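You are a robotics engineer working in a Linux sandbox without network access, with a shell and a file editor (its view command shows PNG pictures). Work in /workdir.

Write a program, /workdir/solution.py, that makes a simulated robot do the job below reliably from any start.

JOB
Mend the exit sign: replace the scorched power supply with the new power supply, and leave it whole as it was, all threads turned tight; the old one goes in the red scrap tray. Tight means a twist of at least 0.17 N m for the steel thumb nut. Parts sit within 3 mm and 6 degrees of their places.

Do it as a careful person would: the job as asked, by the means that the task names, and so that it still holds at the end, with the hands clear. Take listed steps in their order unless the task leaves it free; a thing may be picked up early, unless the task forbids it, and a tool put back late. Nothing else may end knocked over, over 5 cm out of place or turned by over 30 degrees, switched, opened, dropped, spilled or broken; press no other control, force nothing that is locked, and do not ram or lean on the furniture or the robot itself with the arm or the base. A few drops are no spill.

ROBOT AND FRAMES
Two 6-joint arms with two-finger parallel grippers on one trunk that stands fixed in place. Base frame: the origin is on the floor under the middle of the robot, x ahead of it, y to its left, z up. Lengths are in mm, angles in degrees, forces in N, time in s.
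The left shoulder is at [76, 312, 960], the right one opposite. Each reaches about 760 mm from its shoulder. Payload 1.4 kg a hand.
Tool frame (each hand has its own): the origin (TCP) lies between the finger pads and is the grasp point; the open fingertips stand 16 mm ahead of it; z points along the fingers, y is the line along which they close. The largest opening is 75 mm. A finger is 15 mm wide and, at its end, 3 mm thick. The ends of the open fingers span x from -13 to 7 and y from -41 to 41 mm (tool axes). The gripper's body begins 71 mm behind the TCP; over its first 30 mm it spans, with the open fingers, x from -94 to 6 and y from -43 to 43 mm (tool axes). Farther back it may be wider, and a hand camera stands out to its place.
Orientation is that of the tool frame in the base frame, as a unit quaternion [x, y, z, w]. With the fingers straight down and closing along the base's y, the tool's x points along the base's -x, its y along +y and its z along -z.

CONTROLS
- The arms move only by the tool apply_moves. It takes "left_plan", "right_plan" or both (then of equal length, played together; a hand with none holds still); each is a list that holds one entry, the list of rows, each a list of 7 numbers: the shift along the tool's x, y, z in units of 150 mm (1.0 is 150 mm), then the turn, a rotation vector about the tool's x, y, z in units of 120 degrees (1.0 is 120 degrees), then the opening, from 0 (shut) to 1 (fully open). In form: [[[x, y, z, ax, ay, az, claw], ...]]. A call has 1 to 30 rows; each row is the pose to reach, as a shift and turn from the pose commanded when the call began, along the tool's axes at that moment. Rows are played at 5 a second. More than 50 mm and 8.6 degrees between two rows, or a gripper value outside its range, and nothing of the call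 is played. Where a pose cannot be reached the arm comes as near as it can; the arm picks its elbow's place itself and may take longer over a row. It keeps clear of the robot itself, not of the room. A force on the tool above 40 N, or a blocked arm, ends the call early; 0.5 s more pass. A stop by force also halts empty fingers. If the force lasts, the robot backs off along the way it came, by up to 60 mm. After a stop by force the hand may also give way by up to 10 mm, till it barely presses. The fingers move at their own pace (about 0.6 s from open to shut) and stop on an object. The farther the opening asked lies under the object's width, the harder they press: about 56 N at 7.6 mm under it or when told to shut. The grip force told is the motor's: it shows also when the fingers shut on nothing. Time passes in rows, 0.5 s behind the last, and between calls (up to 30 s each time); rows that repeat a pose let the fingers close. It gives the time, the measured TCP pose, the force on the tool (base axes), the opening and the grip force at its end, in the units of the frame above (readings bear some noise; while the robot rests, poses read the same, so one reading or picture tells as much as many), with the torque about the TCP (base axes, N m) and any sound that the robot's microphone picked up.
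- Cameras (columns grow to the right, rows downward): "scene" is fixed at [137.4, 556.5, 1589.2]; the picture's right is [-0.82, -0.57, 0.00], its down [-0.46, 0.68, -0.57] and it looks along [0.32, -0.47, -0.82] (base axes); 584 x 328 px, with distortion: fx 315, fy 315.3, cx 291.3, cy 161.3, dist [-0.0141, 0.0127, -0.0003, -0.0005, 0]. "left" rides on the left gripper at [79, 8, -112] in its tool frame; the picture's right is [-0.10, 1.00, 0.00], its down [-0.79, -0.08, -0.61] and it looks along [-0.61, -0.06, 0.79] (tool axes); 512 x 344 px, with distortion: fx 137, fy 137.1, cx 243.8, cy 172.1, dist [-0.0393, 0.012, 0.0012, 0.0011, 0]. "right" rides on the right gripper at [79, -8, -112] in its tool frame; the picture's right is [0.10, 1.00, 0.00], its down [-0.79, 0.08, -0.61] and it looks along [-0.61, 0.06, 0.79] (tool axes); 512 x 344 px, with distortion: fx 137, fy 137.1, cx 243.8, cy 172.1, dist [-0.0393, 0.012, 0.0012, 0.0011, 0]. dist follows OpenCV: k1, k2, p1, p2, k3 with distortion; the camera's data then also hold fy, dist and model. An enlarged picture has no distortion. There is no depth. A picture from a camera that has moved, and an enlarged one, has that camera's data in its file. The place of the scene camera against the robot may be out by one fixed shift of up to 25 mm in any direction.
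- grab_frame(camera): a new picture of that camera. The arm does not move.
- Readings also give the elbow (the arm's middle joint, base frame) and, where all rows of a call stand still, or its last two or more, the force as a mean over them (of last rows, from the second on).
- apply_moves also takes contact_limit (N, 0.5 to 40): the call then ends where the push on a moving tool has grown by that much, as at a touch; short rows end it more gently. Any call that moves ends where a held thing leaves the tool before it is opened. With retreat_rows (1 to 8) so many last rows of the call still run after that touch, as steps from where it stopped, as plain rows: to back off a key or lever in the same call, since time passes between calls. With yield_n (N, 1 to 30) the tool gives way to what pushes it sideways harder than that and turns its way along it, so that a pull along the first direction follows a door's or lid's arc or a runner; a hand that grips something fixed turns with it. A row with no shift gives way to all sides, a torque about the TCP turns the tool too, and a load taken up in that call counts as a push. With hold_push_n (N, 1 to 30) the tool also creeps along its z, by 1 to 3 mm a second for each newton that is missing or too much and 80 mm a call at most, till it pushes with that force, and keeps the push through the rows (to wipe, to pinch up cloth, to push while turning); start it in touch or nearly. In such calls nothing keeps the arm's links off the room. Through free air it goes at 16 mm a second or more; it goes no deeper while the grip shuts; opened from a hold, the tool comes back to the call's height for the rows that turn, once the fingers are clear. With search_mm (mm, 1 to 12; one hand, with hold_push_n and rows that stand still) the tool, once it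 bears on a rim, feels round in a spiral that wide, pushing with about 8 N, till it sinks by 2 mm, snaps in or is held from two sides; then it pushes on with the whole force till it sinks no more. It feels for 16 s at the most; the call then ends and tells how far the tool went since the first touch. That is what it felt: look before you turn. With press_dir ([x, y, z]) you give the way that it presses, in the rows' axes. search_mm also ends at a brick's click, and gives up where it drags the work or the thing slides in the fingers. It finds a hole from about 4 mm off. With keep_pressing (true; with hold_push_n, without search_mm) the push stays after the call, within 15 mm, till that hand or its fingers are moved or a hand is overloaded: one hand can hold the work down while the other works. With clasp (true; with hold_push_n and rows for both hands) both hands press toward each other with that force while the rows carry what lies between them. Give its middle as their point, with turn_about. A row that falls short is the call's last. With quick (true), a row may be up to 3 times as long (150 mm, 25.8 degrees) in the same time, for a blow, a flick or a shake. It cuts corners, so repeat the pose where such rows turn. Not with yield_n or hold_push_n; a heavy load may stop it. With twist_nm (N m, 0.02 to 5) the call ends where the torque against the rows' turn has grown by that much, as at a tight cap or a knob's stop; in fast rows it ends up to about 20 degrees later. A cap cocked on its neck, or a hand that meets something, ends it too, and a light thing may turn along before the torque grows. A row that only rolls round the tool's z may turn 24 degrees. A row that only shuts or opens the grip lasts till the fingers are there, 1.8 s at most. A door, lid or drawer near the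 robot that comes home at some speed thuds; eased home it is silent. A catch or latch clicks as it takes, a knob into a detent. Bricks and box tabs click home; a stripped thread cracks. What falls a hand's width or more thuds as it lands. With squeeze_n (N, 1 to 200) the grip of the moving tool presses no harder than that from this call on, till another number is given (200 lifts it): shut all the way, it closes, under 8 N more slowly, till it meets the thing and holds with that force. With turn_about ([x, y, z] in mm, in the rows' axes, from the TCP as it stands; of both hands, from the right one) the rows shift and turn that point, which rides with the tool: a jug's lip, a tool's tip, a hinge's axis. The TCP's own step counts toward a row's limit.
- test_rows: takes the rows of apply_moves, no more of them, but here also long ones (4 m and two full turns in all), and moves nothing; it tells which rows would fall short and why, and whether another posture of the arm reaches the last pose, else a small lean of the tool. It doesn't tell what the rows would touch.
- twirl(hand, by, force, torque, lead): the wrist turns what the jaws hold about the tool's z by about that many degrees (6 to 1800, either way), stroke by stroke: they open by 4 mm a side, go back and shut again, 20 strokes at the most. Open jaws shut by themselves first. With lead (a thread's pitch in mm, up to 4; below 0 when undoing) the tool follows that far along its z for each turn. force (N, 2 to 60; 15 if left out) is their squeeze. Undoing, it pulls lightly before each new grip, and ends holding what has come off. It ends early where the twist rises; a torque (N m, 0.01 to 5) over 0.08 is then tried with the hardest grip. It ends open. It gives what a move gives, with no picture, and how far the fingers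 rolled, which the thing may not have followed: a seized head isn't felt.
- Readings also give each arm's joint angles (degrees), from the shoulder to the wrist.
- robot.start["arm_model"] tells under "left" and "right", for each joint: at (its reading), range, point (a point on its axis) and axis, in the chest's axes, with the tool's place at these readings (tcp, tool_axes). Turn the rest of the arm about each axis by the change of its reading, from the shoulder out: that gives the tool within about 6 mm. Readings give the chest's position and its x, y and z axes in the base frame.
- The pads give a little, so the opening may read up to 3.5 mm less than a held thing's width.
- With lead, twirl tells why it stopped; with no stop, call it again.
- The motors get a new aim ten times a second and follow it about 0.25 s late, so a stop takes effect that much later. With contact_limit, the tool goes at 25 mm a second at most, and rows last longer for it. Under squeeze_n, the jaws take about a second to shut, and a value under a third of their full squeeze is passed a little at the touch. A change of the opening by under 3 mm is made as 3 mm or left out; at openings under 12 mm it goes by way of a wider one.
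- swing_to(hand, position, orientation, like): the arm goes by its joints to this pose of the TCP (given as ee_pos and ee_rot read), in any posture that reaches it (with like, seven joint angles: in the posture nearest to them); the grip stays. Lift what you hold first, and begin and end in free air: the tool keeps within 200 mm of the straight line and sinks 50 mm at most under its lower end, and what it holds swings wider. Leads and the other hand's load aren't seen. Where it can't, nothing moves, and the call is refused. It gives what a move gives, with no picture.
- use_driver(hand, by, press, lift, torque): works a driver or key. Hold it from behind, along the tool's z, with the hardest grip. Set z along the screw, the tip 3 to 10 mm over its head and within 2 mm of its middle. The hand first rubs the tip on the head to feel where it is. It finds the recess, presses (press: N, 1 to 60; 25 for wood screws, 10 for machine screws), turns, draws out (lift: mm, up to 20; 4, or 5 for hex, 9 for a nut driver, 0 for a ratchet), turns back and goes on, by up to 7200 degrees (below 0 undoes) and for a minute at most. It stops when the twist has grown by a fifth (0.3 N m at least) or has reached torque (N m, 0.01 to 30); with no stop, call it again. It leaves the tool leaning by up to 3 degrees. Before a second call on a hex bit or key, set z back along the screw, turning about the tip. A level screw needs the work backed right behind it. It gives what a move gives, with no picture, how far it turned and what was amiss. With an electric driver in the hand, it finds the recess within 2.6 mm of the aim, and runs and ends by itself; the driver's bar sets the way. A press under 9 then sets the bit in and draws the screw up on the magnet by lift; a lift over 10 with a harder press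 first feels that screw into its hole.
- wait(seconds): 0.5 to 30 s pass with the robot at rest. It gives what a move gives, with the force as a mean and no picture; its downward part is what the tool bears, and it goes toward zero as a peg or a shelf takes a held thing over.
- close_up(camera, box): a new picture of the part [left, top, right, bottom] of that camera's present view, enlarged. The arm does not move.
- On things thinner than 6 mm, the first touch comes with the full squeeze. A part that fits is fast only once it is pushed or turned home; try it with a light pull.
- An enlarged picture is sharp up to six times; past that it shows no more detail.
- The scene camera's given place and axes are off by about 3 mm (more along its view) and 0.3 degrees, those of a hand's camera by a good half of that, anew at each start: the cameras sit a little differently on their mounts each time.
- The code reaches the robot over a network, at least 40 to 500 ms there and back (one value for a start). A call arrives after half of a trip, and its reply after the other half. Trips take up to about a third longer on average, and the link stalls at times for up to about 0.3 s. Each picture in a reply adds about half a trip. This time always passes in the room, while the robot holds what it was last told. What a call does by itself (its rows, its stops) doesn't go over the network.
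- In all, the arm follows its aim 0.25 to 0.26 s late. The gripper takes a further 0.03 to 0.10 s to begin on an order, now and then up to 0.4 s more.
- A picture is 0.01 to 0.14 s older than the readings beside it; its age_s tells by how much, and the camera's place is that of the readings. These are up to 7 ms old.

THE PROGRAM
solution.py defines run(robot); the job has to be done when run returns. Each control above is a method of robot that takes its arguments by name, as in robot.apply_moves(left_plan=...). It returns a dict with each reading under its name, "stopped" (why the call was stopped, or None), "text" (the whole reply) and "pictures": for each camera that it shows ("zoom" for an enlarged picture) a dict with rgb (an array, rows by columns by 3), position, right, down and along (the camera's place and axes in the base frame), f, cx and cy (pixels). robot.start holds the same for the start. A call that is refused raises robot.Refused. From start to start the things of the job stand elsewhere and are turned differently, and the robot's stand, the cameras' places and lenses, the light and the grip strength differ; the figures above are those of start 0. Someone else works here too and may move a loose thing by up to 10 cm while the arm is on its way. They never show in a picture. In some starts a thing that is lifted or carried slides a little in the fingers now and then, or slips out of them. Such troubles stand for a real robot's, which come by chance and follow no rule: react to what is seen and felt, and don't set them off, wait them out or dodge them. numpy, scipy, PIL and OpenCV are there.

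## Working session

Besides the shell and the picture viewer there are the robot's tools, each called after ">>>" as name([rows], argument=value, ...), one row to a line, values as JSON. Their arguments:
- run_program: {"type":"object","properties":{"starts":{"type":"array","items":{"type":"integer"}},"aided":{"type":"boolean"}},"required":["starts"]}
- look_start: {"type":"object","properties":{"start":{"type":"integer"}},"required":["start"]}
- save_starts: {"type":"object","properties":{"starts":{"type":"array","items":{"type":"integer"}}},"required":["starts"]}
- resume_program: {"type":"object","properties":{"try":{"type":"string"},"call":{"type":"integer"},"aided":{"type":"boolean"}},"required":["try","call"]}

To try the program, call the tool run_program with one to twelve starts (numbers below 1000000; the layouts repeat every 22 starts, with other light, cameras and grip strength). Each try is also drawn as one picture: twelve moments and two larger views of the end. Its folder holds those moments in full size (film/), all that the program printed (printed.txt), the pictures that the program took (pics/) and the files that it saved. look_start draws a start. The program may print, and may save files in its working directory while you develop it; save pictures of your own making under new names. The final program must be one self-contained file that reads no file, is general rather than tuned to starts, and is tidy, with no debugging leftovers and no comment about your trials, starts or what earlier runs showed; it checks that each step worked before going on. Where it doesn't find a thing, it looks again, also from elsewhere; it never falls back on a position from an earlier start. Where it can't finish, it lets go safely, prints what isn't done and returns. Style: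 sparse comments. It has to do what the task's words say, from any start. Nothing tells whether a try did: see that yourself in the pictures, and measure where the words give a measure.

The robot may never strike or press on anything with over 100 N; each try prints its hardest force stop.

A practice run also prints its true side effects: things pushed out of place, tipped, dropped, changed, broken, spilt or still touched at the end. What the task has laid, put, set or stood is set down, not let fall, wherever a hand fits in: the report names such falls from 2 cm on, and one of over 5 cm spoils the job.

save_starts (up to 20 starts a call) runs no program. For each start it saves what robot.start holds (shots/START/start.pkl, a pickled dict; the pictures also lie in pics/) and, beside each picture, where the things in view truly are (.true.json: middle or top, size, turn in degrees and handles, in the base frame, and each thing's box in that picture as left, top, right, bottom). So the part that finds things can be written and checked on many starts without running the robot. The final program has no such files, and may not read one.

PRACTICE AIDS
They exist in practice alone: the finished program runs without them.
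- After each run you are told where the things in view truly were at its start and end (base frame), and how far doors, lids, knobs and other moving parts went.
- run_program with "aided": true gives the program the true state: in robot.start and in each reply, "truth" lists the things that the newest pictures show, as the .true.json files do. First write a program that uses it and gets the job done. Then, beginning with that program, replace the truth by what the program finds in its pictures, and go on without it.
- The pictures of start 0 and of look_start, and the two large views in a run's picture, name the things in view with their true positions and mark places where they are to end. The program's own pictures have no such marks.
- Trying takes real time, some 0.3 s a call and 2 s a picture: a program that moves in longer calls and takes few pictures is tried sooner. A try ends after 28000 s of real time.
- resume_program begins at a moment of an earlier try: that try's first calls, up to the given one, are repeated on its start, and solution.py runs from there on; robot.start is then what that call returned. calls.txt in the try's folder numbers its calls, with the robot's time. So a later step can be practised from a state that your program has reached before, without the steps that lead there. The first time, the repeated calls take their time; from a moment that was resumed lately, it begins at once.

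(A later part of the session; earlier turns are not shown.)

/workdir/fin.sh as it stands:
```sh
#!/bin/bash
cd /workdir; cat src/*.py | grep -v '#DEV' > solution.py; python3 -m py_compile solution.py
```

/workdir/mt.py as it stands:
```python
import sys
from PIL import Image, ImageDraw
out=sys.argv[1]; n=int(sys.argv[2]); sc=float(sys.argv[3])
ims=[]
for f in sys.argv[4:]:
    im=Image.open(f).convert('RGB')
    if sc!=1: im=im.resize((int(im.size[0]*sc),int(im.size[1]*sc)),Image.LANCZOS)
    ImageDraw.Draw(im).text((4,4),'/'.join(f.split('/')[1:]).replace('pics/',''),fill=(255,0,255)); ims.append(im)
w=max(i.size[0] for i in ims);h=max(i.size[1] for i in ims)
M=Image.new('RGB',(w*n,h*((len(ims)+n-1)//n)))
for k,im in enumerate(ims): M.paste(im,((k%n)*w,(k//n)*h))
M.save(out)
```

```bash
cd /workdir && cat src/g_job.py
```

```text
# ---------------------------------------------------------------- the job

RETRIES = 7
VANTAGES = ((60, -150, 200), (290, -110, 200), (170, -50, 260))
SQUEEZE = {STEEL: 40, BLACK: 40, BLUE: 40, GREEN: 30, BROWN: 60}
# The twist reading (N m) that leaves a nut over 0.17 N m, the wrist's friction allowed for.
TIGHT = 0.25


class Job(Planner):
    def lookout(self, arm, target, place=(320, 250, 1020)):
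        """Joint angles from which a hand, out of the other's way, looks at a point."""
        place = np.array(place) * (1, -arm.side, 1)
        way = apply(inv(arm.stand), target) - place
        nearer = max(norm(way[:2]) - 450, 0)
        pitch = np.clip(bearing((80 - way[2], 110 + norm(way[:2]) - nearer)) - 18, 15, 38)
        place, yaw = place + nearer * unit(way * (1, 1, 0)), np.clip(bearing(way), -60, 60) - 90
        tools = np.array([arm.stand @ hand(place - (0, 0, 8 * k), yaw, pitch + 3 * k) for k in range(8)])
        return arm.solve(tools[(arm.strain(tools) + 2 * np.arange(8)).argmin()])

    def withdraw(self, arm, *others_goal):
        """Takes a hand to its lookout, which is the farther out the farther the other hand comes over."""
        other = self.other(arm)
        over = max(other.overreach(T) for T in (other.tool, *others_goal))
        q = self.lookout(arm, (170 * arm.side, -20, 0))
        q[0] -= 0 if over < 70 else 24 if over < 160 else 48
        for _ in range(8):
            if arm.hull(arm.forward(q)[0], gripper_points(75))[:, 0].max() > arm.walls[0] - 22:
                q[0] += 8
        if np.abs(q - arm.q).max() > 4:
            self.travel(arm, arm.forward(q)[0])

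    def withdraw_all(self, arms):
        for arm in sorted(arms, key=lambda arm: -arm.overreach(arm.tool)):
            self.withdraw(arm)
        for arm in arms:
            self.look(arm)

    def approach(self, arm, goal):
        self.withdraw(self.other(arm), goal)
        self.travel(arm, goal)

    def travel(self, arm, goal):
        if not arm.in_step:
            with contextlib.suppress(Trouble):
                arm.swing(arm.q)
        arm.correction = np.eye(4)
        arm.follow(self.route(arm, goal))
        dbg("arrived", gap(arm.tool, goal))  #DEV
        if norm(gap(arm.tool, goal) * (1, 1, 1, 3, 3, 3)) > 24:
            arm.in_step = False
            raise Trouble(f"the {arm.name} hand has not got to its place")

    def get_bearings(self):
        for arm in self.arms:
            arm.set_base(np.eye(4))
            arm.swing(self.lookout(arm, (550, 0, 750)))
        for arm in self.arms:
            self.calibrate(arm)
            for y in (-300, 300, 0, None):
                if self.find_sign(arm):
                    break
                if y is None:
                    raise Trouble(f"the {arm.name} hand's camera does not show the sign")
                arm.swing(self.lookout(arm, (600, y, 750), (350, 220, 1000)))
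        self.survey()
        self.make_room()

    def survey(self):
        """Looks over the whole bench from both sides, and for whatever is missing."""
        free = [arm for arm in self.arms if not self.held(arm)]
        self.withdraw_all(free)
        views = [(arm, arm.picture(FLOOR_POINTS)) for arm in free]
        for part in self.parts:
            if not (part.found or self.find(part, views)):
                self.search(part, free)
        self.chart([picture for _, picture in views])
        dump_chart(self, "survey")  #DEV

    def search(self, part, arms):
        """Looks for a part from other places than the lookouts."""
        for (x, y, z), arm in itertools.product(VANTAGES, arms):
            tools = np.array([hand((arm.side * x, y, z), yaw * arm.side, pitch)
                              for yaw in (15, 40, -10) for pitch in (25, 40)])
            with contextlib.suppress(Trouble):
                self.approach(arm, tools[arm.strain(tools).argmin()])
                self.look(arm)
                if self.find(part, [(arm, arm.picture(FLOOR_POINTS))]):
                    return
        raise Trouble(f"the {part.name} is not to be seen")

    def recover(self):
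        """Takes stock after a step has failed: frees the hands that carry nothing and looks round."""
        for arm in self.arms:
            arm.take(arm.call("wait", seconds=0.5))
            arm.in_step = False
            for part in self.held(arm):
                if not part.fits(arm.width):
                    part.give_to(None)
                    part.found = False
            if not self.held(arm) and arm.opening == 0:
                arm.grip(min(arm.width + 12, 75))
        self.survey()

    def attempt(self, step, *arguments):
        self.failed_holds = []
        for tries_left in range(RETRIES, -1, -1):
            try:
                if tries_left < RETRIES and self.bare.any():
                    self.recover()
                return step(*arguments)
            except (Trouble, ValueError):
                dbg("TROUBLE", why())  #DEV
                if not tries_left:
                    raise

    def make_room(self):
        self.reserved = []
        for part, goals in ((self.new, self.home_of), (self.hood, self.spots), (self.old, self.spots_in_tray)):
            self.reserve(part, self.plan(part, goals(part), but=[*self.nuts, *self.clamps, self.hood, self.old]))

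    def home_of(self, part):
        yaws = range(0, 360, 15) if part.solids is NUT else [0]
        return np.array([part.home @ turn(z=yaw) for yaw in yaws]), np.zeros(len(yaws))

    def spot(self, arm, part, within):
        """Looks at a part at rest from a hand that is near it."""
        picture = self.look(arm, apply(part.T, part.points * 1.2))
        lean = 0.3 + tilt_of(part.T) // 4
        spread = (within, within, lean + (0.2 if picture.sure else 1.7), lean, lean, 0.1 if part.round else 5)
        if part.over_home(part.T) and picture.sure:
            spread = (1, 1, 3, 1, 1, 3)
            if part.solids is NUT:
                part.T, spread = shift(z=part.lift) @ part.home, (0.5, 0.6, 5, 0.3, 0.3, 0.1)
            elif part.lift < 4 and norm(gap(part.home, part.T)[3:]) < 8:
                part.T, spread = part.home, (0.6, 0.6, 2, 1, 1, 3)
        ranges = (spread, within), (3 * np.array(spread), within + 8)
        if not (self.measure(part, [picture], *ranges)
                or self.measure(part, [arm.picture(apply(part.T, part.points * 1.3))], *ranges)):
            part.note_missing()
            raise Trouble(f"the {part.name} is not where it was")
        if self.read_label(part, picture):
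            raise Trouble(f"the {part.name} lies the other way round")

    def reach(self, arm, part, grasp):
        """Brings the open fingers round a part."""
        arm.opening = part.opening
        top = max(part.rim - part.T[2, 3], 0) if part.over_home(part.T) else 0
        hover = shift(z=max(top, part.height) - part.grip_height + 26)
        self.approach(arm, hover @ part.T @ grasp)
        self.spot(arm, part, 12)
        arm.move(hover @ part.T @ grasp, part.T @ grasp)
        lead = np.zeros(3)
        for tries in range(8):
            self.spot(arm, part, 4)
            miss = gap(arm.tool, part.T @ grasp)[:3]
            dbg("reach", part.name, miss)  #DEV
            if norm(miss[:2]) < 3 and abs(miss[2]) < 2.5:
                return
            lead += np.clip(miss, -3, 3) * 0.4 * (tries > 0)
            arm.move(pose(lead) @ part.T @ grasp)
        raise Trouble(f"the fingers do not get round the {part.name}")

    def check_hold(self, arm, part):
        if not part.fits(arm.width):
            if not (part.arm or part.is_home()):
                part.note_missing()
            raise Trouble(f"the {part.name} is not between the fingers")

    def take(self, arm, part, grasp):
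        """Notes the part as held, squared up between the pads, and lifts it clear."""
        part.give_to(arm)
        part.missed_at = []
        part.place = as_pose(as_vector(part.place @ grasp) * (1, 1, 1, 0, 1, 0)) @ inv(grasp)
        part.place[1, 3] -= apply(part.place, (0, 0, part.grip_height))[1]
        free = max(part.rim * part.over_home(part.T), part.T[2, 3])
        # The soft arm pulls the harder the higher it aims.
        for beyond in (14, 28, 44, 62, 75):
            arm.rise(free + beyond - part.T[2, 3], pace=5)
            self.check_hold(arm, part)
            if part.T[2, 3] > free + 6:
                return
        part.give_to(None)
        raise Trouble(f"the {part.name} does not come loose")

    def pick(self, arm, part, grasp):
        self.reach(arm, part, grasp)
        arm.grip(0, squeeze_n=SQUEEZE[part.material])
        self.check_hold(arm, part)
        self.take(arm, part, grasp)

    def inspect(self, part):
        """Finds where a held part sits between the fingers, where it may have slid or swung; False if not seen."""
        self.check_hold(part.arm, part)
        picture = self.look(part.arm, apply(part.T, part.points * 1.2))
        pads = part.arm.tool @ shift(z=10)
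        slid = [((3, 1, 4, 1, 5, 1), 6, pads @ turn(y=swing) @ inv(pads) @ shift(z=-drop))
                for swing in (0, 10, -10) for drop in (0, 5, 10, 15) if drop < part.height - part.grip_height + 5]
        return self.measure(part, [picture], ((2, 0.5, 3, 0.7, 2.5, 0.7), 5), ((6, 1.5, 9, 3, 12, 3), 15), *slid[1:])

    def let_go(self, arm, part):
        part.give_to(None)
        top = max(part.T[2, 3] + part.height, part.rim * part.over_home(part.T))
        arm.move(shift(z=top + 32 - arm.tool[2, 3]) @ arm.tool, opening=part.opening)

    def set_down(self, part, place):
        arm = part.arm
        # The place stays barred if setting down there fails.
        self.reserved.append((None, Body(part.solids, place)))
        self.approach(arm, shift(z=38) @ place @ inv(part.place))
        seen = self.inspect(part)
        if place[2, 3] > 1:
            before = self.tray.T
            self.spot(arm, self.tray, 12)
            place = level(self.tray.T) @ inv(level(before)) @ place
        arm.move(*[shift(z=z) @ place @ inv(part.place) for z in (30, 8, 4, 2, 0, -2, -4)])
        show(arm, f"down {gap(place, part.T)}")  #DEV
        if part.T[2, 3] > place[2, 3] + 6:
            # A part that has swung in the fingers settles level under a light grip.
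            arm.move(*[shift(z=z) @ place @ inv(part.place) for z in (0, -4, -6, -8)], pace=4, squeeze_n=8)
            show(arm, f"eased {gap(place, part.T)}")  #DEV
        self.check_hold(arm, part)
        if part.T[2, 3] > place[2, 3] + (6 if seen else 22):
            arm.move(shift(z=20) @ arm.tool, pace=4, squeeze_n=SQUEEZE[part.material])
            raise Trouble(f"the place for the {part.name} is not free")
        self.reserved.pop()
        T = level(part.T)
        self.let_go(arm, part)
        part.T = shift(z=place[2, 3] - T[2, 3]) @ T
        self.spot(arm, part, 6)

    def turn_over(self, part, place):
        """Lets a tipped part settle from a pose on its edge, and looks how it lies then."""
        arm = part.arm
        self.approach(arm, shift(z=30) @ place @ inv(part.place))
        self.look(arm)
        arm.move(*[shift(z=z) @ place @ inv(part.place) for z in (20, 0, -4)], pace=5)
        part.give_to(None)
        part.found = False
        arm.move(arm.tool @ shift(z=-35), shift(z=40) @ arm.tool @ shift(z=-45), opening=part.opening)
        self.survey()

    def hand_over(self, part):
        """Rights a long part by passing it from one hand to the other, and sets it down."""
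        giver, grasp, _ = self.plan(part, self.spots(part))[0]
        self.failed_holds.append((giver, grasp))
        self.pick(giver, part, grasp)
        self.inspect(part)
        taker, (place, grasp) = self.other(giver), self.meeting(part)
        self.approach(giver, place @ inv(part.place))
        self.travel(taker, part.T @ grasp @ BACK_OFF)
        taker.move(part.T @ grasp, opening=75)
        taker.grip(0, squeeze_n=SQUEEZE[part.material])
        show(taker, f"handed {gap(taker.tool, part.T @ grasp)}")  #DEV
        if abs(taker.width - np.ptp(part.shape[0].corners[:, 1])) < 4:
            part.T = part.T @ lying(part.shape, part.lie)
            part.lay(UPRIGHT)
            part.give_to(taker)
        free = self.other(part.arm)
        free.move(free.tool @ BACK_OFF, opening=75)
        self.carry(part, self.spots)

    def feel_in(self, part, place):
        """Taps a part on its seat till it sinks, searching ever wider along the camera's line of sight."""
        arm = part.arm
        for tap in range(20):
            point, miss = part.T[:3, 3], gap(part.T, place)
            arc = arm.slopes(point)[:3, 1]
            if tap and part.solids is NUT:
                # The nut rests on the stud, and that height tells best how far it is from the camera.
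                arc = apply(part.T, (0, 0, part.height)) - (arm.tool @ arm.mount)[:3, 3]
            miss[:2] += (point[2] - part.rim) * arc[:2] / arc[2]
            miss[:2] += part.play * tap / 6 * np.sin(0.9 * tap) * unit(arm.tool[:2, 0])
            arm.tap(point, 0.7 * miss, max(part.rim, point[2] * (tap > 0)) + 2 + 2 * part.play, part.rim - 10)
            self.inspect(part)
            sunk = part.rim - part.T[2, 3]
            if sunk > min(0.5 * (part.rim - place[2, 3]), 4.5) + 1.5 * (part is self.hood):
                dbg("sunk", sunk, gap(part.T, place))  #DEV
                return
            dbg("tap", sunk, gap(part.T, place), tru(part))  #DEV
        raise Trouble(f"the {part.name} does not go into its seat")

    def snap_in(self, part):
        """Presses a part home till it snaps; between pushes it grips anew, as deep fingertips bear on the deck."""
        arm = part.arm
        for push in (10, 18, 0, 18, 24, 28):
            arm.press(part.T[:3, 3], push)
            show(arm, f"push {push} {gap(part.home, part.T)}")  #DEV
            if "snap" in arm.heard:
                break
            if not push:
                pads = apply(inv(part.place), (0, 0, 10))
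                part.place = part.place @ shift(z=pads[2] - part.grip_height - 2)
                arm.move(part.home @ inv(part.place), opening=part.opening)
                arm.grip(0)
        arm.press(part.T[:3, 3], 0)

    def seat(self, part, place):
        arm = part.arm
        arm.heard = ""
        self.approach(arm, shift(z=part.rim + 12 - place[2, 3]) @ place @ inv(part.place))
        if not self.inspect(part):
            raise Trouble(f"the {part.name} is not to be seen in the hand")
        arm.move(shift(z=part.rim + 5 - place[2, 3]) @ place @ inv(part.place))
        self.feel_in(part, place)
        for _ in range(5):
            arm.move(shift(z=(THREAD if part.solids is NUT else 0) - 3) @ place @ inv(part.place), pace=4)
            show(arm, f"down {gap(place, part.T)}")  #DEV
            if part.solids is not CLAMP or part.lift < 4:
                break
            # It binds on the stud: ease it and line it up again.
            arm.move(shift(z=part.lift + 6) @ place @ inv(part.place), pace=3)
            self.inspect(part)
        if part is self.new:
            self.snap_in(part)
        self.let_go(arm, part)
        part.loose = part is self.new and "snap" not in arm.heard
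        self.spot(arm, part, 4)
        dbg("seated", gap(part.home, part.T), tru(part))  #DEV

    def carry(self, part, goals):
        for arm, grasp, place in self.plan(part, goals(part)):
            self.failed_holds.append((arm, grasp))
            if not part.arm:
                self.pick(arm, part, grasp)
            if part.over_home(place):
                self.seat(part, place)
            elif tilt_of(place) > 30:
                self.turn_over(part, place)
            else:
                self.set_down(part, place)
            self.failed_holds.pop()
        self.reserved = [entry for entry in self.reserved if entry[0] is not part]

    def strokes(self, nut, way):
        """Turns a nut up (way 1) or down (way -1), in short pieces where it may get tight. Gives the arm after each."""
        def tools(yaws, above=0.0):
            # The fingertips keep off the clamp, which they would drag round.
            grasp = hand((0, -1.5, nut.grip_height + max(2.5 - nut.lift, 0) + above), 0, pitch)
            return [pose(nut.T[:3, 3]) @ turn(z=yaw) @ grasp for yaw in yaws]

        arm, pitch, yaws = self.stroke(nut)
        yaws = yaws[::way]
        outer = np.abs(yaws - 90 * np.sign(nut.home[0, 3])).argmin()
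        self.reach(arm, nut, inv(nut.T) @ tools(yaws)[outer])
        arm.move(*tools(yaws[outer::-1]))
        # The first stroke down presses the nut into its thread; later ones make up for the hand's sag.
        lead = 1.5 * min(way, 0)
        for _ in range(int(4000 / np.ptp(yaws))):
            count = 3 if way < 0 and nut.lift < 1.6 else len(yaws)
            for piece in np.split(yaws[1:], range(count, len(yaws) - 1, count)):
                arm.move(*tools(piece, lead), opening=0, squeeze_n=SQUEEZE[STEEL])
                self.check_hold(arm, nut)
                nut.T = shift(z=np.clip(nut.lift + way * len(piece) * STROKE_STEP / 360, 0, THREAD)) @ nut.home
                sag = gap(arm.tool, tools(piece)[-1])[2]
                dbg("stroke", arm.width, arm.twist, nut.lift, gap(tools(piece)[-1], arm.tool), tru(nut))  #DEV
                yield arm
            lead = np.clip(lead + 0.5 * sag, -3, 5)
            dbg("sag", lead, -sag)  #DEV
            arm.move(*tools(yaws[:0:-1], 4), *tools(yaws[:1]), opening=nut.width + 12)
        raise Trouble(f"the {nut.name} turns without end")

    def unscrew(self, nut):
        for arm in self.strokes(nut, 1):
            if nut.lift > THREAD - 0.5:
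                before = arm.tool
                arm.rise(9)
                if arm.tool[2, 3] - before[2, 3] > 5.5:
                    grasp = inv(nut.T) @ before
                    nut.T = arm.tool @ inv(grasp)
                    return self.take(arm, nut, grasp)
                arm.move(before)

    def screw_down(self, nut):
        """Turns a nut till it reads tight again and again, with the fingers slipping on it."""
        for arm in self.strokes(nut, -1):
            nut.twists.append(arm.twist)
            if sum(twist >= TIGHT for twist in nut.twists[-16:]) >= 6:
                break
        dbg("tight", nut.twists[-12:], arm.reply[arm.name + "_grasp_force"])  #DEV
        nut.twists = []
        arm.press(nut.T[:3, 3], 0)
        self.let_go(arm, nut)
        if nut.lift > 0.6:
            self.spot(arm, nut, 6)
        dbg("screwed", gap(nut.home, nut.T), tru(nut))  #DEV
        if nut.lift > 2:
            raise Trouble(f"the {nut.name} is stuck above its seat")

    def take_off(self, part):
        if part.solids is NUT and part.is_home():
            self.unscrew(part)
        if part.arm or Body(BOARD[:1]).distance(apply(part.T, part.points) * (1, 1, 0) + (0, 0, 5)).min() < 3:
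            self.carry(part, self.spots)

    def scrap(self, part):
        def in_tray():
            return not part.arm and (np.abs(apply(inv(self.tray.T) @ part.T, part.points)) < (75, 58, 32)).all()

        if not in_tray():
            self.carry(part, self.spots_in_tray)
        if not in_tray():
            raise Trouble(f"the {part.name} does not lie in the tray")

    def put_in(self, part):
        if part.arm:
            self.carry(part, self.spots)
        for _ in range(2):
            if part.tipped and part is self.hood:
                self.hand_over(part)
            elif part.tipped:
                self.carry(part, self.spots_to_right)
        if not part.is_home() and not part.tipped:
            self.carry(part, self.home_of)
        if not part.is_home():
            raise Trouble(f"the {part.name} does not sit in its place")

    def straighten(self, clamp, nut):
        """Eases a nut, squares the clamp under it between the fingers and tightens the nut again."""
        nut.loose = True
        self.let_go(next(self.strokes(nut, 1)), nut)
        arm, grasp, _ = self.plan(clamp, self.home_of(clamp), but=[nut])[0]
        self.reach(arm, clamp, grasp)
        arm.move(clamp.home @ grasp, opening=0, squeeze_n=SQUEEZE[BLACK])
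        self.let_go(arm, clamp)
        self.screw_down(nut)
        nut.loose = False

    def finish(self):
        for clamp, nut in zip(self.clamps, self.nuts):
            if nut.loose or not clamp.is_home():
                self.straighten(clamp, nut)
        self.withdraw_all(self.arms)
        for part in (self.hood, *self.clamps, *self.nuts):
            part.T = part.home
            pictures = [arm.picture(apply(part.T, part.points * 1.3)) for arm in self.arms]
            if not (self.measure(part, pictures, ((1, 1, 1, 1, 1, 3), 4)) and part.is_home()):
                raise Trouble(f"the {part.name} does not sit in its place")
            dbg("final", part.name, gap(part.home, part.T))  #DEV

    def steps(self):
        return [("find the sign, the new supply and the tray", self.get_bearings),
                *[(f"take off the {part.name}", self.take_off, part)
                  for part in (*self.nuts, *self.clamps[::-1], self.hood)],
                ("put the scorched supply in the tray", self.scrap, self.old),
                *[(f"put in the {part.name}", self.put_in, part) for part in (self.new, self.hood, *self.clamps)],
                *[(f"{verb} the {nut.name}", step, nut) for nut in self.nuts[::-1]
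                  for verb, step in (("put on", self.put_in), ("tighten", self.screw_down))],
                ("clear the hands and check the sign", self.finish)]

    def give_up(self):
        """Sets down what the hands hold, opens them and takes them out of the way."""
        for arm in self.arms:
            for part in self.held(arm):
                with contextlib.suppress(Trouble, ValueError):
                    self.carry(part, self.spots)
                with contextlib.suppress(Trouble):
                    if part.arm:
                        arm.rise(-headroom(apply(part.T, part.points), self.heights()), pace=4)
                part.give_to(None)
            with contextlib.suppress(Trouble):
                arm.grip(min(arm.width + 15, 75))
                self.withdraw(arm)


def run(robot):
    job = Job(robot)
    steps = job.steps()
    for done, (_, *step) in enumerate(steps):
        try:
            job.attempt(*step)
        except Exception as trouble:
            job.give_up()
            print(f"Stopped: {trouble}. Not done: " + "; ".join(name for name, *_ in steps[done:]) + ".")
            return
    print("The exit sign is mended.")
```

```bash
cd /workdir && sed -i 's/^RETRIES = 7/RETRIES = 9/' src/g_job.py && ./fin.sh && python3 lint.py; grep -nE "dbg|snap\(|show\(|DEV|tru\(|open\(|pickle|truth" solution.py; wc -l solution.py; diff old/solution_079_final.py solution.py; cp solution.py old/solution_098_final.py; cp -r src old/src_0105a
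python3 - <<'E'
import random
random.seed(20270105)
for l in (1,2,3,6,8,9,10,11,16,18,21,13):
    n=random.randrange(1000,45000)*22+l
    print(l,n)
E
```

```text
1818 solution.py
1362c1362
< RETRIES = 7
---
> RETRIES = 9
1365c1365
< # The mean twist reading (N m) that leaves a nut over 0.17 N m, the wrist's friction allowed for.
---
> # The twist reading (N m) that leaves a nut over 0.17 N m, the wrist's friction allowed for.
1720c1720
<         """Turns a nut till the fingers keep slipping on it."""
---
>         """Turns a nut till it reads tight again and again, with the fingers slipping on it."""
1723c1723
<             if sum(nut.twists[-6:]) >= 6 * TIGHT:
---
>             if sum(twist >= TIGHT for twist in nut.twists[-16:]) >= 6:
1 952931
2 737662
3 909813
6 765870
8 379244
9 689665
10 619618
11 786709
16 82824
18 923270
21 872035
13 54177
```

>>> run_program(starts=[952931,737662,909813,765870,379244,689665,619618,786709,82824,923270,872035])

```text
start 952931: the program ran to its end; ended at 1420 s after 496 calls; force stops 0; side effects: none; picture: runs/098_start952931/film.png
truly, at the start (base frame, mm): green sign hood middle [512.0, 46.0, 788.0], turned -83.0 degrees; black end clamp middle [497.0, 173.0, 790.0], turned -83.0 degrees; black end clamp middle [527.0, -81.0, 790.0], turned 97.0 degrees; new power supply middle [372.0, 361.0, 756.0], turned -148.0 degrees; steel thumb nut middle [496.0, 179.0, 818.0], turned -83.0 degrees; steel thumb nut middle [528.0, -87.0, 818.0], turned -83.0 degrees; scrap tray top [457.0, -273.0, 748.0], turned -62.0 degrees; blue plug lead middle [342.0, 462.0, 747.0]; red plug lead middle [328.0, 576.0, 747.0]; blue barrel plug middle [424.0, 505.0, 751.0], turned -83.0 degrees; blue barrel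 plug middle [432.0, 439.0, 751.0], turned -83.0 degrees; red barrel plug middle [419.0, 553.0, 751.0], turned -83.0 degrees; red scrap tray middle [457.0, -273.0, 759.0], turned -62.0 degrees; red barrel plug middle [411.0, 619.0, 751.0], turned -83.0 degrees; exit sign leaflet middle [658.0, 46.0, 893.0], turned -82.0 degrees
truly, at the end (base frame, mm): green sign hood middle [512.0, 46.0, 788.0], turned -83.0 degrees; black end clamp middle [496.0, 174.0, 790.0], turned -83.0 degrees; black end clamp middle [527.0, -81.0, 790.0], turned 97.0 degrees; new power supply middle [512.0, 46.0, 777.0], turned -83.0 degrees; steel thumb nut middle [496.0, 179.0, 818.0], turned -97.0 degrees; steel thumb nut middle [528.0, -87.0, 818.0], turned -72.0 degrees; scorched power supply middle [454.0, -274.0, 760.0], turned -121.0 degrees; scrap tray top [457.0, -273.0, 748.0], turned -62.0 degrees; red scrap tray middle [457.0, -273.0, 759.0], turned -62.0 degrees; blue plug lead middle [342.0, 462.0, 747.0]; blue barrel plug middle [432.0, 439.0, 751.0], turned -83.0 degrees; blue barrel plug middle [424.0, 505.0, 751.0], turned -83.0 degrees; red barrel plug middle [419.0, 553.0, 751.0], turned -83.0 degrees; red plug lead middle [328.0, 576.0, 747.0]; exit sign leaflet middle [658.0, 46.0, 893.0], turned -82.0 degrees
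The exit sign is mended.

start 737662: the program ran to its end; ended at 1334 s after 433 calls; force stops 0; side effects: none; picture: runs/098_start737662/film.png
truly, at the start (base frame, mm): green sign hood middle [515.0, 88.0, 793.0], turned -91.0 degrees; black end clamp middle [518.0, 216.0, 796.0], turned -91.0 degrees; black end clamp middle [512.0, -40.0, 796.0], turned 89.0 degrees; new power supply middle [534.0, 402.0, 761.0], turned -31.0 degrees; steel thumb nut middle [518.0, 222.0, 824.0], turned -91.0 degrees; steel thumb nut middle [511.0, -46.0, 824.0], turned -91.0 degrees; scrap tray top [454.0, -165.0, 753.0], turned -120.0 degrees; blue plug lead middle [406.0, 523.0, 752.0]; red scrap tray middle [454.0, -165.0, 764.0], turned -120.0 degrees; red plug lead middle [409.0, 639.0, 752.0]; blue barrel plug middle [492.0, 488.0, 756.0], turned -91.0 degrees; blue barrel plug middle [494.0, 554.0, 756.0], turned -92.0 degrees; red barrel plug middle [495.0, 603.0, 756.0], turned -91.0 degrees; red barrel plug middle [497.0, 669.0, 756.0], turned -92.0 degrees
truly, at the end (base frame, mm): green sign hood middle [515.0, 88.0, 793.0], turned -91.0 degrees; black end clamp middle [517.0, 216.0, 796.0], turned -92.0 degrees; black end clamp middle [511.0, -40.0, 796.0], turned 88.0 degrees; new power supply middle [515.0, 88.0, 782.0], turned -92.0 degrees; steel thumb nut middle [511.0, -46.0, 824.0], turned -7.0 degrees; scorched power supply middle [441.0, -159.0, 765.0], turned -30.0 degrees; scrap tray top [454.0, -165.0, 753.0], turned -120.0 degrees; red scrap tray middle [454.0, -165.0, 764.0], turned -120.0 degrees; exit sign leaflet middle [654.0, 191.0, 898.0], turned -88.0 degrees; blue plug lead middle [406.0, 523.0, 752.0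]; blue barrel plug middle [492.0, 488.0, 756.0], turned -91.0 degrees; blue barrel plug middle [494.0, 554.0, 756.0], turned -92.0 degrees
The exit sign is mended.

start 909813: the program ran to its end; ended at 1213 s after 403 calls; force stops 0; side effects: none; picture: runs/098_start909813/film.png
truly, at the start (base frame, mm): green sign hood middle [484.0, 106.0, 788.0], turned -83.0 degrees; black end clamp middle [470.0, 233.0, 790.0], turned -83.0 degrees; black end clamp middle [499.0, -21.0, 790.0], turned 97.0 degrees; new power supply middle [465.0, 407.0, 756.0], turned 77.0 degrees; steel thumb nut middle [469.0, 239.0, 818.0], turned -83.0 degrees; steel thumb nut middle [500.0, -27.0, 818.0], turned -83.0 degrees; scrap tray top [601.0, -185.0, 748.0], turned -77.0 degrees; blue plug lead middle [315.0, 522.0, 747.0]; blue barrel plug middle [405.0, 499.0, 751.0], turned -83.0 degrees; red plug lead middle [302.0, 636.0, 747.0]; blue barrel plug middle [397.0, 565.0, 751.0], turned -83.0 degrees; red barrel plug middle [392.0, 613.0, 751.0], turned -83.0 degrees; red barrel plug middle [384.0, 679.0, 751.0], turned -83.0 degrees; red scrap tray middle [601.0, -185.0, 759.0], turned -77.0 degrees
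truly, at the end (base frame, mm): green sign hood middle [484.0, 107.0, 788.0], turned -83.0 degrees; black end clamp middle [469.0, 234.0, 790.0], turned -83.0 degrees; black end clamp middle [499.0, -22.0, 790.0], turned 96.0 degrees; new power supply middle [484.0, 106.0, 777.0], turned -83.0 degrees; steel thumb nut middle [469.0, 239.0, 818.0], turned 150.0 degrees; steel thumb nut middle [500.0, -27.0, 818.0], turned -103.0 degrees; scorched power supply middle [599.0, -185.0, 760.0], turned -152.0 degrees; scrap tray top [601.0, -185.0, 748.0], turned -77.0 degrees; exit sign leaflet middle [633.0, 208.0, 893.0], turned -84.0 degrees; blue barrel plug middle [405.0, 499.0, 751.0], turned -83.0 degrees; blue plug lead middle [315.0, 522.0, 747.0]; red scrap tray middle [601.0, -185.0, 759.0], turned -77.0 degrees; blue barrel plug middle [397.0, 565.0, 751.0], turned -83.0 degrees
The exit sign is mended.

start 765870: the program ran to its end; ended at 1289 s after 397 calls; force stops 0; side effects: none; picture: runs/098_start765870/film.png
truly, at the start (base frame, mm): green sign hood middle [528.0, 33.0, 778.0], turned -95.0 degrees; black end clamp middle [539.0, 160.0, 780.0], turned -95.0 degrees; black end clamp middle [516.0, -95.0, 780.0], turned 85.0 degrees; new power supply middle [444.0, 377.0, 746.0], turned -14.0 degrees; steel thumb nut middle [539.0, 166.0, 808.0], turned -95.0 degrees; steel thumb nut middle [516.0, -101.0, 808.0], turned -95.0 degrees; scrap tray top [492.0, -290.0, 738.0], turned -64.0 degrees; blue plug lead middle [446.0, 474.0, 737.0]; red plug lead middle [456.0, 589.0, 737.0]; red scrap tray middle [492.0, -290.0, 749.0], turned -64.0 degrees; blue barrel plug middle [530.0, 434.0, 741.0], turned -95.0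 degrees; blue barrel plug middle [535.0, 499.0, 741.0], turned -95.0 degrees; red barrel plug middle [540.0, 548.0, 741.0], turned -95.0 degrees; red barrel plug middle [545.0, 614.0, 741.0], turned -95.0 degrees; exit sign leaflet middle [672.0, 31.0, 883.0], turned -92.0 degrees
truly, at the end (base frame, mm): green sign hood middle [528.0, 33.0, 778.0], turned -95.0 degrees; black end clamp middle [538.0, 160.0, 780.0], turned -95.0 degrees; black end clamp middle [515.0, -95.0, 780.0], turned 84.0 degrees; new power supply middle [528.0, 33.0, 767.0], turned -95.0 degrees; steel thumb nut middle [539.0, 166.0, 808.0], turned 152.0 degrees; steel thumb nut middle [516.0, -101.0, 808.0], turned -104.0 degrees; scorched power supply middle [490.0, -291.0, 750.0], turned -139.0 degrees; scrap tray top [492.0, -290.0, 738.0], turned -64.0 degrees; red scrap tray middle [492.0, -290.0, 749.0], turned -64.0 degrees; blue plug lead middle [446.0, 474.0, 737.0]; blue barrel plug middle [530.0, 434.0, 741.0], turned -95.0 degrees; blue barrel plug middle [535.0, 499.0, 741.0], turned -95.0 degrees
The exit sign is mended.

start 379244: the program ran to its end; ended at 1293 s after 460 calls; force stops 0; side effects: none; picture: runs/098_start379244/film.png
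truly, at the start (base frame, mm): green sign hood middle [490.0, 25.0, 778.0], turned -88.0 degrees; black end clamp middle [486.0, 152.0, 781.0], turned -88.0 degrees; black end clamp middle [495.0, -103.0, 781.0], turned 92.0 degrees; new power supply middle [473.0, 255.0, 746.0], turned 179.0 degrees; steel thumb nut middle [485.0, 158.0, 809.0], turned -88.0 degrees; steel thumb nut middle [495.0, -109.0, 809.0], turned -88.0 degrees; scrap tray top [456.0, -286.0, 738.0], turned -110.0 degrees; blue plug lead middle [354.0, 452.0, 738.0]; red plug lead middle [351.0, 568.0, 738.0]; blue barrel plug middle [442.0, 423.0, 741.0], turned -88.0 degrees; blue barrel plug middle [440.0, 489.0, 741.0], turned -88.0 degrees; red scrap tray middle [456.0, -286.0, 749.0], turned -110.0 degrees; red barrel plug middle [438.0, 537.0, 741.0], turned -88.0 degrees; red barrel plug middle [436.0, 603.0, 741.0], turned -88.0 degrees; exit sign leaflet middle [640.0, 65.0, 884.0], turned -91.0 degrees
truly, at the end (base frame, mm): green sign hood middle [490.0, 24.0, 778.0], turned -88.0 degrees; black end clamp middle [485.0, 152.0, 781.0], turned -88.0 degrees; black end clamp middle [494.0, -104.0, 781.0], turned 92.0 degrees; new power supply middle [490.0, 25.0, 768.0], turned -88.0 degrees; steel thumb nut middle [485.0, 158.0, 809.0], turned 141.0 degrees; steel thumb nut middle [495.0, -109.0, 809.0], turned -96.0 degrees; scorched power supply middle [455.0, -287.0, 750.0], turned -94.0 degrees; scrap tray top [456.0, -286.0, 738.0], turned -110.0 degrees; red scrap tray middle [456.0, -286.0, 749.0], turned -110.0 degrees; blue barrel plug middle [442.0, 423.0, 741.0], turned -88.0 degrees; blue plug lead middle [354.0, 452.0, 738.0]; blue barrel plug middle [440.0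, 489.0, 741.0], turned -88.0 degrees; exit sign leaflet middle [640.0, 65.0, 884.0], turned -91.0 degrees; red barrel plug middle [438.0, 537.0, 741.0], turned -88.0 degrees; red plug lead middle [351.0, 568.0, 738.0]
The exit sign is mended.

start 689665: the program ran to its end; ended at 1204 s after 411 calls; force stops 0; side effects: none; picture: runs/098_start689665/film.png
truly, at the start (base frame, mm): green sign hood middle [479.0, -38.0, 774.0], turned -91.0 degrees; black end clamp middle [480.0, 90.0, 777.0], turned -91.0 degrees; black end clamp middle [478.0, -166.0, 777.0], turned 89.0 degrees; new power supply middle [557.0, 268.0, 742.0], turned -59.0 degrees; steel thumb nut middle [481.0, 96.0, 805.0], turned -91.0 degrees; steel thumb nut middle [478.0, -172.0, 805.0], turned -91.0 degrees; scrap tray top [425.0, -353.0, 734.0], turned -77.0 degrees; blue plug lead middle [364.0, 396.0, 734.0]; red plug lead middle [365.0, 511.0, 734.0]; red scrap tray middle [425.0, -353.0, 745.0], turned -77.0 degrees; blue barrel plug middle [451.0, 428.0, 737.0], turned -91.0 degrees; red barrel plug middle [451.0, 477.0, 737.0], turned -91.0 degrees; blue barrel plug middle [450.0, 362.0, 737.0], turned -91.0 degrees; red barrel plug middle [452.0, 543.0, 737.0], turned -91.0 degrees; exit sign leaflet middle [610.0, -141.0, 880.0], turned -87.0 degrees
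truly, at the end (base frame, mm): green sign hood middle [479.0, -38.0, 774.0], turned -91.0 degrees; black end clamp middle [480.0, 91.0, 777.0], turned -91.0 degrees; black end clamp middle [477.0, -166.0, 777.0], turned 89.0 degrees; steel thumb nut middle [481.0, 96.0, 805.0], turned 159.0 degrees; steel thumb nut middle [478.0, -172.0, 805.0], turned -97.0 degrees; scorched power supply middle [422.0, -356.0, 746.0], turned -108.0 degrees; scrap tray top [425.0, -353.0, 734.0], turned -77.0 degrees; red scrap tray middle [425.0, -353.0, 745.0], turned -77.0 degrees; blue plug lead middle [364.0, 396.0, 734.0]; blue barrel plug middle [450.0, 362.0, 737.0], turned -91.0 degrees; exit sign leaflet middle [610.0, -141.0, 880.0], turned -87.0 degrees; blue barrel plug middle [451.0, 428.0, 737.0], turned -91.0 degrees; red barrel plug middle [451.0, 477.0, 737.0], turned -91.0 degrees; red plug lead middle [365.0, 511.0, 734.0]; red barrel plug middle [452.0, 543.0, 737.0], turned -91.0 degrees
The exit sign is mended.

start 619618: the program ran to its end; ended at 1166 s after 403 calls; force stops 0; side effects: none; picture: runs/098_start619618/film.png
truly, at the start (base frame, mm): green sign hood middle [483.0, 133.0, 782.0], turned -83.0 degrees; black end clamp middle [468.0, 260.0, 785.0], turned -83.0 degrees; black end clamp middle [498.0, 6.0, 785.0], turned 97.0 degrees; new power supply middle [383.0, 400.0, 750.0], turned -77.0 degrees; steel thumb nut middle [467.0, 266.0, 813.0], turned -83.0 degrees; steel thumb nut middle [499.0, 0.0, 813.0], turned -83.0 degrees; scrap tray top [473.0, -147.0, 742.0], turned -111.0 degrees; blue plug lead middle [313.0, 548.0, 741.0]; blue barrel plug middle [403.0, 526.0, 745.0], turned -83.0 degrees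; red plug lead middle [299.0, 663.0, 741.0]; blue barrel plug middle [395.0, 591.0, 745.0], turned -83.0 degrees; red barrel plug middle [389.0, 640.0, 745.0], turned -83.0 degrees; red scrap tray middle [473.0, -147.0, 753.0], turned -111.0 degrees; red barrel plug middle [382.0, 705.0, 745.0], turned -83.0 degrees; exit sign leaflet middle [616.0, 147.0, 887.0], turned -81.0 degrees
truly, at the end (base frame, mm): green sign hood middle [483.0, 133.0, 782.0], turned -83.0 degrees; black end clamp middle [467.0, 260.0, 785.0], turned -83.0 degrees; black end clamp middle [499.0, 6.0, 785.0], turned 97.0 degrees; new power supply middle [483.0, 133.0, 771.0], turned -83.0 degrees; steel thumb nut middle [467.0, 266.0, 813.0], turned 137.0 degrees; steel thumb nut middle [499.0, 0.0, 813.0], turned -98.0 degrees; scorched power supply middle [460.0, -142.0, 754.0], turned -51.0 degrees; scrap tray top [473.0, -147.0, 742.0], turned -111.0 degrees; red scrap tray middle [473.0, -147.0, 753.0], turned -111.0 degrees; exit sign leaflet middle [616.0, 147.0, 887.0], turned -81.0 degrees; blue barrel plug middle [403.0, 526.0, 745.0], turned -83.0 degrees; blue plug lead middle [313.0, 548.0, 741.0]
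The exit sign is mended.

start 786709: the program ran to its end; ended at 1238 s after 406 calls; force stops 0; side effects: none; picture: runs/098_start786709/film.png
truly, at the start (base frame, mm): green sign hood middle [480.0, 7.0, 791.0], turned -85.0 degrees; black end clamp middle [469.0, 135.0, 794.0], turned -85.0 degrees; black end clamp middle [490.0, -120.0, 794.0], turned 95.0 degrees; new power supply middle [352.0, 215.0, 759.0], turned -36.0 degrees; steel thumb nut middle [469.0, 141.0, 822.0], turned -85.0 degrees; steel thumb nut middle [491.0, -126.0, 822.0], turned -85.0 degrees; scrap tray top [461.0, -309.0, 751.0], turned -107.0 degrees; blue plug lead middle [324.0, 428.0, 750.0]; red plug lead middle [315.0, 543.0, 750.0]; blue barrel plug middle [408.0, 468.0, 754.0], turned -85.0 degrees; blue barrel plug middle [414.0, 403.0, 754.0], turned -85.0 degrees; red barrel plug middle [404.0, 517.0, 754.0], turned -85.0 degrees; red barrel plug middle [399.0, 583.0, 754.0], turned -85.0 degrees; red scrap tray middle [461.0, -309.0, 762.0], turned -107.0 degrees; exit sign leaflet middle [610.0, -77.0, 896.0], turned -85.0 degrees
truly, at the end (base frame, mm): green sign hood middle [480.0, 7.0, 791.0], turned -85.0 degrees; black end clamp middle [468.0, 135.0, 794.0], turned -85.0 degrees; black end clamp middle [489.0, -121.0, 794.0], turned 95.0 degrees; new power supply middle [480.0, 7.0, 780.0], turned -85.0 degrees; steel thumb nut middle [469.0, 141.0, 822.0], turned 153.0 degrees; steel thumb nut middle [491.0, -126.0, 822.0], turned -70.0 degrees; scorched power supply middle [458.0, -308.0, 763.0], turned -166.0 degrees; scrap tray top [461.0, -309.0, 751.0], turned -107.0 degrees; red scrap tray middle [461.0, -309.0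, 762.0], turned -107.0 degrees; blue barrel plug middle [414.0, 403.0, 754.0], turned -85.0 degrees; blue plug lead middle [324.0, 428.0, 750.0]; exit sign leaflet middle [610.0, -77.0, 896.0], turned -85.0 degrees; blue barrel plug middle [408.0, 468.0, 754.0], turned -85.0 degrees; red barrel plug middle [404.0, 517.0, 754.0], turned -85.0 degrees; red plug lead middle [315.0, 543.0, 750.0]; red barrel plug middle [399.0, 583.0, 754.0], turned -85.0 degrees
The exit sign is mended.

start 82824: the program ran to its end; ended at 1283 s after 466 calls; force stops 0; side effects: none; picture: runs/098_start82824/film.png
truly, at the start (base frame, mm): green sign hood middle [499.0, 68.0, 783.0], turned -84.0 degrees; black end clamp middle [486.0, 195.0, 786.0], turned -84.0 degrees; black end clamp middle [513.0, -60.0, 786.0], turned 96.0 degrees; new power supply middle [501.0, 391.0, 751.0], turned 6.0 degrees; steel thumb nut middle [486.0, 201.0, 814.0], turned -84.0 degrees; steel thumb nut middle [513.0, -66.0, 814.0], turned -84.0 degrees; scrap tray top [469.0, -255.0, 743.0], turned -105.0 degrees; blue plug lead middle [335.0, 485.0, 742.0]; red plug lead middle [324.0, 600.0, 742.0]; blue barrel plug middle [425.0, 461.0, 746.0], turned -84.0 degrees; blue barrel plug middle [419.0, 527.0, 746.0], turned -84.0 degrees; red barrel plug middle [413.0, 576.0, 746.0], turned -84.0 degrees; red scrap tray middle [469.0, -255.0, 754.0], turned -105.0 degrees; red barrel plug middle [407.0, 642.0, 746.0], turned -84.0 degrees; exit sign leaflet middle [636.0, 20.0, 888.0], turned -87.0 degrees
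truly, at the end (base frame, mm): green sign hood middle [500.0, 67.0, 783.0], turned -84.0 degrees; black end clamp middle [486.0, 194.0, 786.0], turned -85.0 degrees; black end clamp middle [512.0, -59.0, 786.0], turned 95.0 degrees; new power supply middle [499.0, 68.0, 772.0], turned -84.0 degrees; steel thumb nut middle [513.0, -66.0, 814.0], turned -117.0 degrees; scorched power supply middle [466.0, -255.0, 755.0], turned -120.0 degrees; scrap tray top [469.0, -255.0, 743.0], turned -105.0 degrees; red scrap tray middle [469.0, -255.0, 754.0], turned -105.0 degrees; blue barrel plug middle [425.0, 461.0, 746.0], turned -84.0 degrees; blue plug lead middle [335.0, 485.0, 742.0]; blue barrel plug middle [419.0, 527.0, 746.0], turned -84.0 degrees; exit sign leaflet middle [636.0, 20.0, 888.0], turned -87.0 degrees; red barrel plug middle [413.0, 576.0, 746.0], turned -84.0 degrees
The exit sign is mended.

start 923270: the program ran to its end; ended at 1296 s after 427 calls; force stops 0; side effects: none; picture: runs/098_start923270/film.png
truly, at the start (base frame, mm): green sign hood middle [527.0, 93.0, 787.0], turned -88.0 degrees; black end clamp middle [522.0, 220.0, 790.0], turned -88.0 degrees; black end clamp middle [532.0, -35.0, 790.0], turned 92.0 degrees; new power supply middle [608.0, 331.0, 755.0], turned -102.0 degrees; steel thumb nut middle [522.0, 226.0, 818.0], turned -88.0 degrees; steel thumb nut middle [532.0, -41.0, 818.0], turned -88.0 degrees; scrap tray top [492.0, -184.0, 747.0], turned -78.0 degrees; blue plug lead middle [390.0, 520.0, 746.0]; red plug lead middle [386.0, 635.0, 746.0]; blue barrel plug middle [478.0, 490.0, 750.0], turned -88.0 degrees; blue barrel plug middle [475.0, 556.0, 750.0], turned -88.0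 degrees; red scrap tray middle [492.0, -184.0, 758.0], turned -78.0 degrees; red barrel plug middle [474.0, 605.0, 750.0], turned -88.0 degrees; red barrel plug middle [471.0, 671.0, 750.0], turned -88.0 degrees; exit sign leaflet middle [671.0, 51.0, 892.0], turned -85.0 degrees
truly, at the end (base frame, mm): green sign hood middle [527.0, 93.0, 787.0], turned -88.0 degrees; black end clamp middle [521.0, 221.0, 790.0], turned -87.0 degrees; black end clamp middle [532.0, -36.0, 790.0], turned 92.0 degrees; new power supply middle [527.0, 93.0, 776.0], turned -87.0 degrees; steel thumb nut middle [522.0, 226.0, 818.0], turned 154.0 degrees; steel thumb nut middle [532.0, -41.0, 818.0], turned -107.0 degrees; scorched power supply middle [490.0, -186.0, 759.0], turned 87.0 degrees; scrap tray top [492.0, -184.0, 747.0], turned -78.0 degrees; red scrap tray middle [492.0, -184.0, 758.0], turned -78.0 degrees; blue plug lead middle [390.0, 520.0, 746.0]; blue barrel plug middle [478.0, 490.0, 750.0], turned -88.0 degrees; exit sign leaflet middle [671.0, 51.0, 892.0], turned -85.0 degrees; blue barrel plug middle [475.0, 556.0, 750.0], turned -88.0 degrees
The exit sign is mended.

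start 872035: the program ran to its end; ended at 1372 s after 437 calls; force stops 0; side effects: none; picture: runs/098_start872035/film.png
truly, at the start (base frame, mm): green sign hood middle [502.0, 23.0, 787.0], turned -96.0 degrees; black end clamp middle [515.0, 150.0, 789.0], turned -96.0 degrees; black end clamp middle [488.0, -104.0, 789.0], turned 84.0 degrees; new power supply middle [381.0, 233.0, 755.0], turned -159.0 degrees; steel thumb nut middle [516.0, 156.0, 817.0], turned -96.0 degrees; steel thumb nut middle [487.0, -110.0, 817.0], turned -96.0 degrees; scrap tray top [390.0, -270.0, 747.0], turned -73.0 degrees; red scrap tray middle [390.0, -270.0, 758.0], turned -73.0 degrees; blue plug lead middle [428.0, 466.0, 746.0]; red plug lead middle [441.0, 581.0, 746.0]; blue barrel plug middle [511.0, 424.0, 750.0], turned -96.0 degrees; blue barrel plug middle [518.0, 490.0, 750.0], turned -96.0 degrees; exit sign leaflet middle [639.0, 10.0, 892.0], turned -91.0 degrees; red barrel plug middle [524.0, 538.0, 750.0], turned -96.0 degrees; red barrel plug middle [531.0, 604.0, 750.0], turned -96.0 degrees
truly, at the end (base frame, mm): green sign hood middle [502.0, 23.0, 787.0], turned -96.0 degrees; black end clamp middle [515.0, 151.0, 789.0], turned -96.0 degrees; black end clamp middle [487.0, -105.0, 789.0], turned 84.0 degrees; new power supply middle [502.0, 23.0, 776.0], turned -96.0 degrees; steel thumb nut middle [516.0, 156.0, 817.0], turned -107.0 degrees; steel thumb nut middle [487.0, -110.0, 817.0], turned -137.0 degrees; scorched power supply middle [387.0, -272.0, 759.0], turned -103.0 degrees; scrap tray top [390.0, -270.0, 747.0], turned -73.0 degrees; red scrap tray middle [390.0, -270.0, 758.0], turned -73.0 degrees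; blue plug lead middle [428.0, 466.0, 746.0]; blue barrel plug middle [511.0, 424.0, 750.0], turned -96.0 degrees; blue barrel plug middle [518.0, 490.0, 750.0], turned -96.0 degrees; exit sign leaflet middle [639.0, 10.0, 892.0], turned -91.0 degrees
The exit sign is mended.
```

```bash
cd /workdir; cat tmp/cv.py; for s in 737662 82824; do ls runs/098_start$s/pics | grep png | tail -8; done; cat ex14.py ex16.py
```

```text
import sys,glob,os
d=sys.argv[1]
C=[l.split() for l in open(f'runs/{d}/calls.txt') if l[0].isdigit()]
cu=[int(c[0]) for c in C if c[-1]=='close_up']
m=dict(zip(cu,sorted(glob.glob(f'runs/{d}/pics/*zoom.png'),key=lambda f:int(os.path.basename(f).split('_')[0]))))
os.system(f'python3 mt.py tmp/m1.png {sys.argv[2]} {sys.argv[3]} '+' '.join(m[int(n)] for n in sys.argv[4:]))
483_zoom.png
484_zoom.png
485_zoom.png
486_zoom.png
487_zoom.png
488_zoom.png
489_zoom.png
490_zoom.png
516_zoom.png
517_zoom.png
518_zoom.png
519_zoom.png
520_zoom.png
521_zoom.png
522_zoom.png
523_zoom.png
_run=run
def probe(J,nut):
    arm,pitch,yaws=J.stroke(nut)
    T=lambda y:pose(nut.home[:3,3])@turn(z=y)@hand((0,-1.5,13),0,pitch)
    J.reach(arm,nut,inv(nut.T)@T(np.clip(90*np.sign(nut.home[0,3]),yaws[0],yaws[-1])))
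    arm.move(*[T(y) for y in np.linspace(np.clip(90*np.sign(nut.home[0,3]),yaws[0],yaws[-1]),yaws[0],15)]);out=[(tru(nut)[0][1],None)]
    for y in yaws[1:12]:
        arm.move(T(y),opening=0,squeeze_n=200);out.append((tru(nut)[0][1],arm.twist))
    arm.press(nut.T[:3,3],0);J.let_go(arm,nut);dbg('PROBE',nut.name,' '.join(f'{wrap(a-out[0][0])}:{b}' for a,b in out[1:]))
_fin=Job.finish
def _finish(J):
    _fin(J)
    for n in J.nuts[::-1]:probe(J,n)
Job.finish=_finish
def run(robot):
    for n in('left','right'):robot.start['pictures'][n]=robot.grab_frame(camera=n)['pictures'][n]
    robot=Logged(robot);J=Job(robot);J.new.found=True;J.old.found=False;J.parts.remove(J.old)
    for a in J.arms:a.swing(a.q);a.opening=0;a.grip(75)
    J.make_room=lambda:None;J.get_bearings()
    for n in J.nuts[::-1]:
        try:probe(J,n)
        except Trouble as e:print(n.name,e);J.recover()
```

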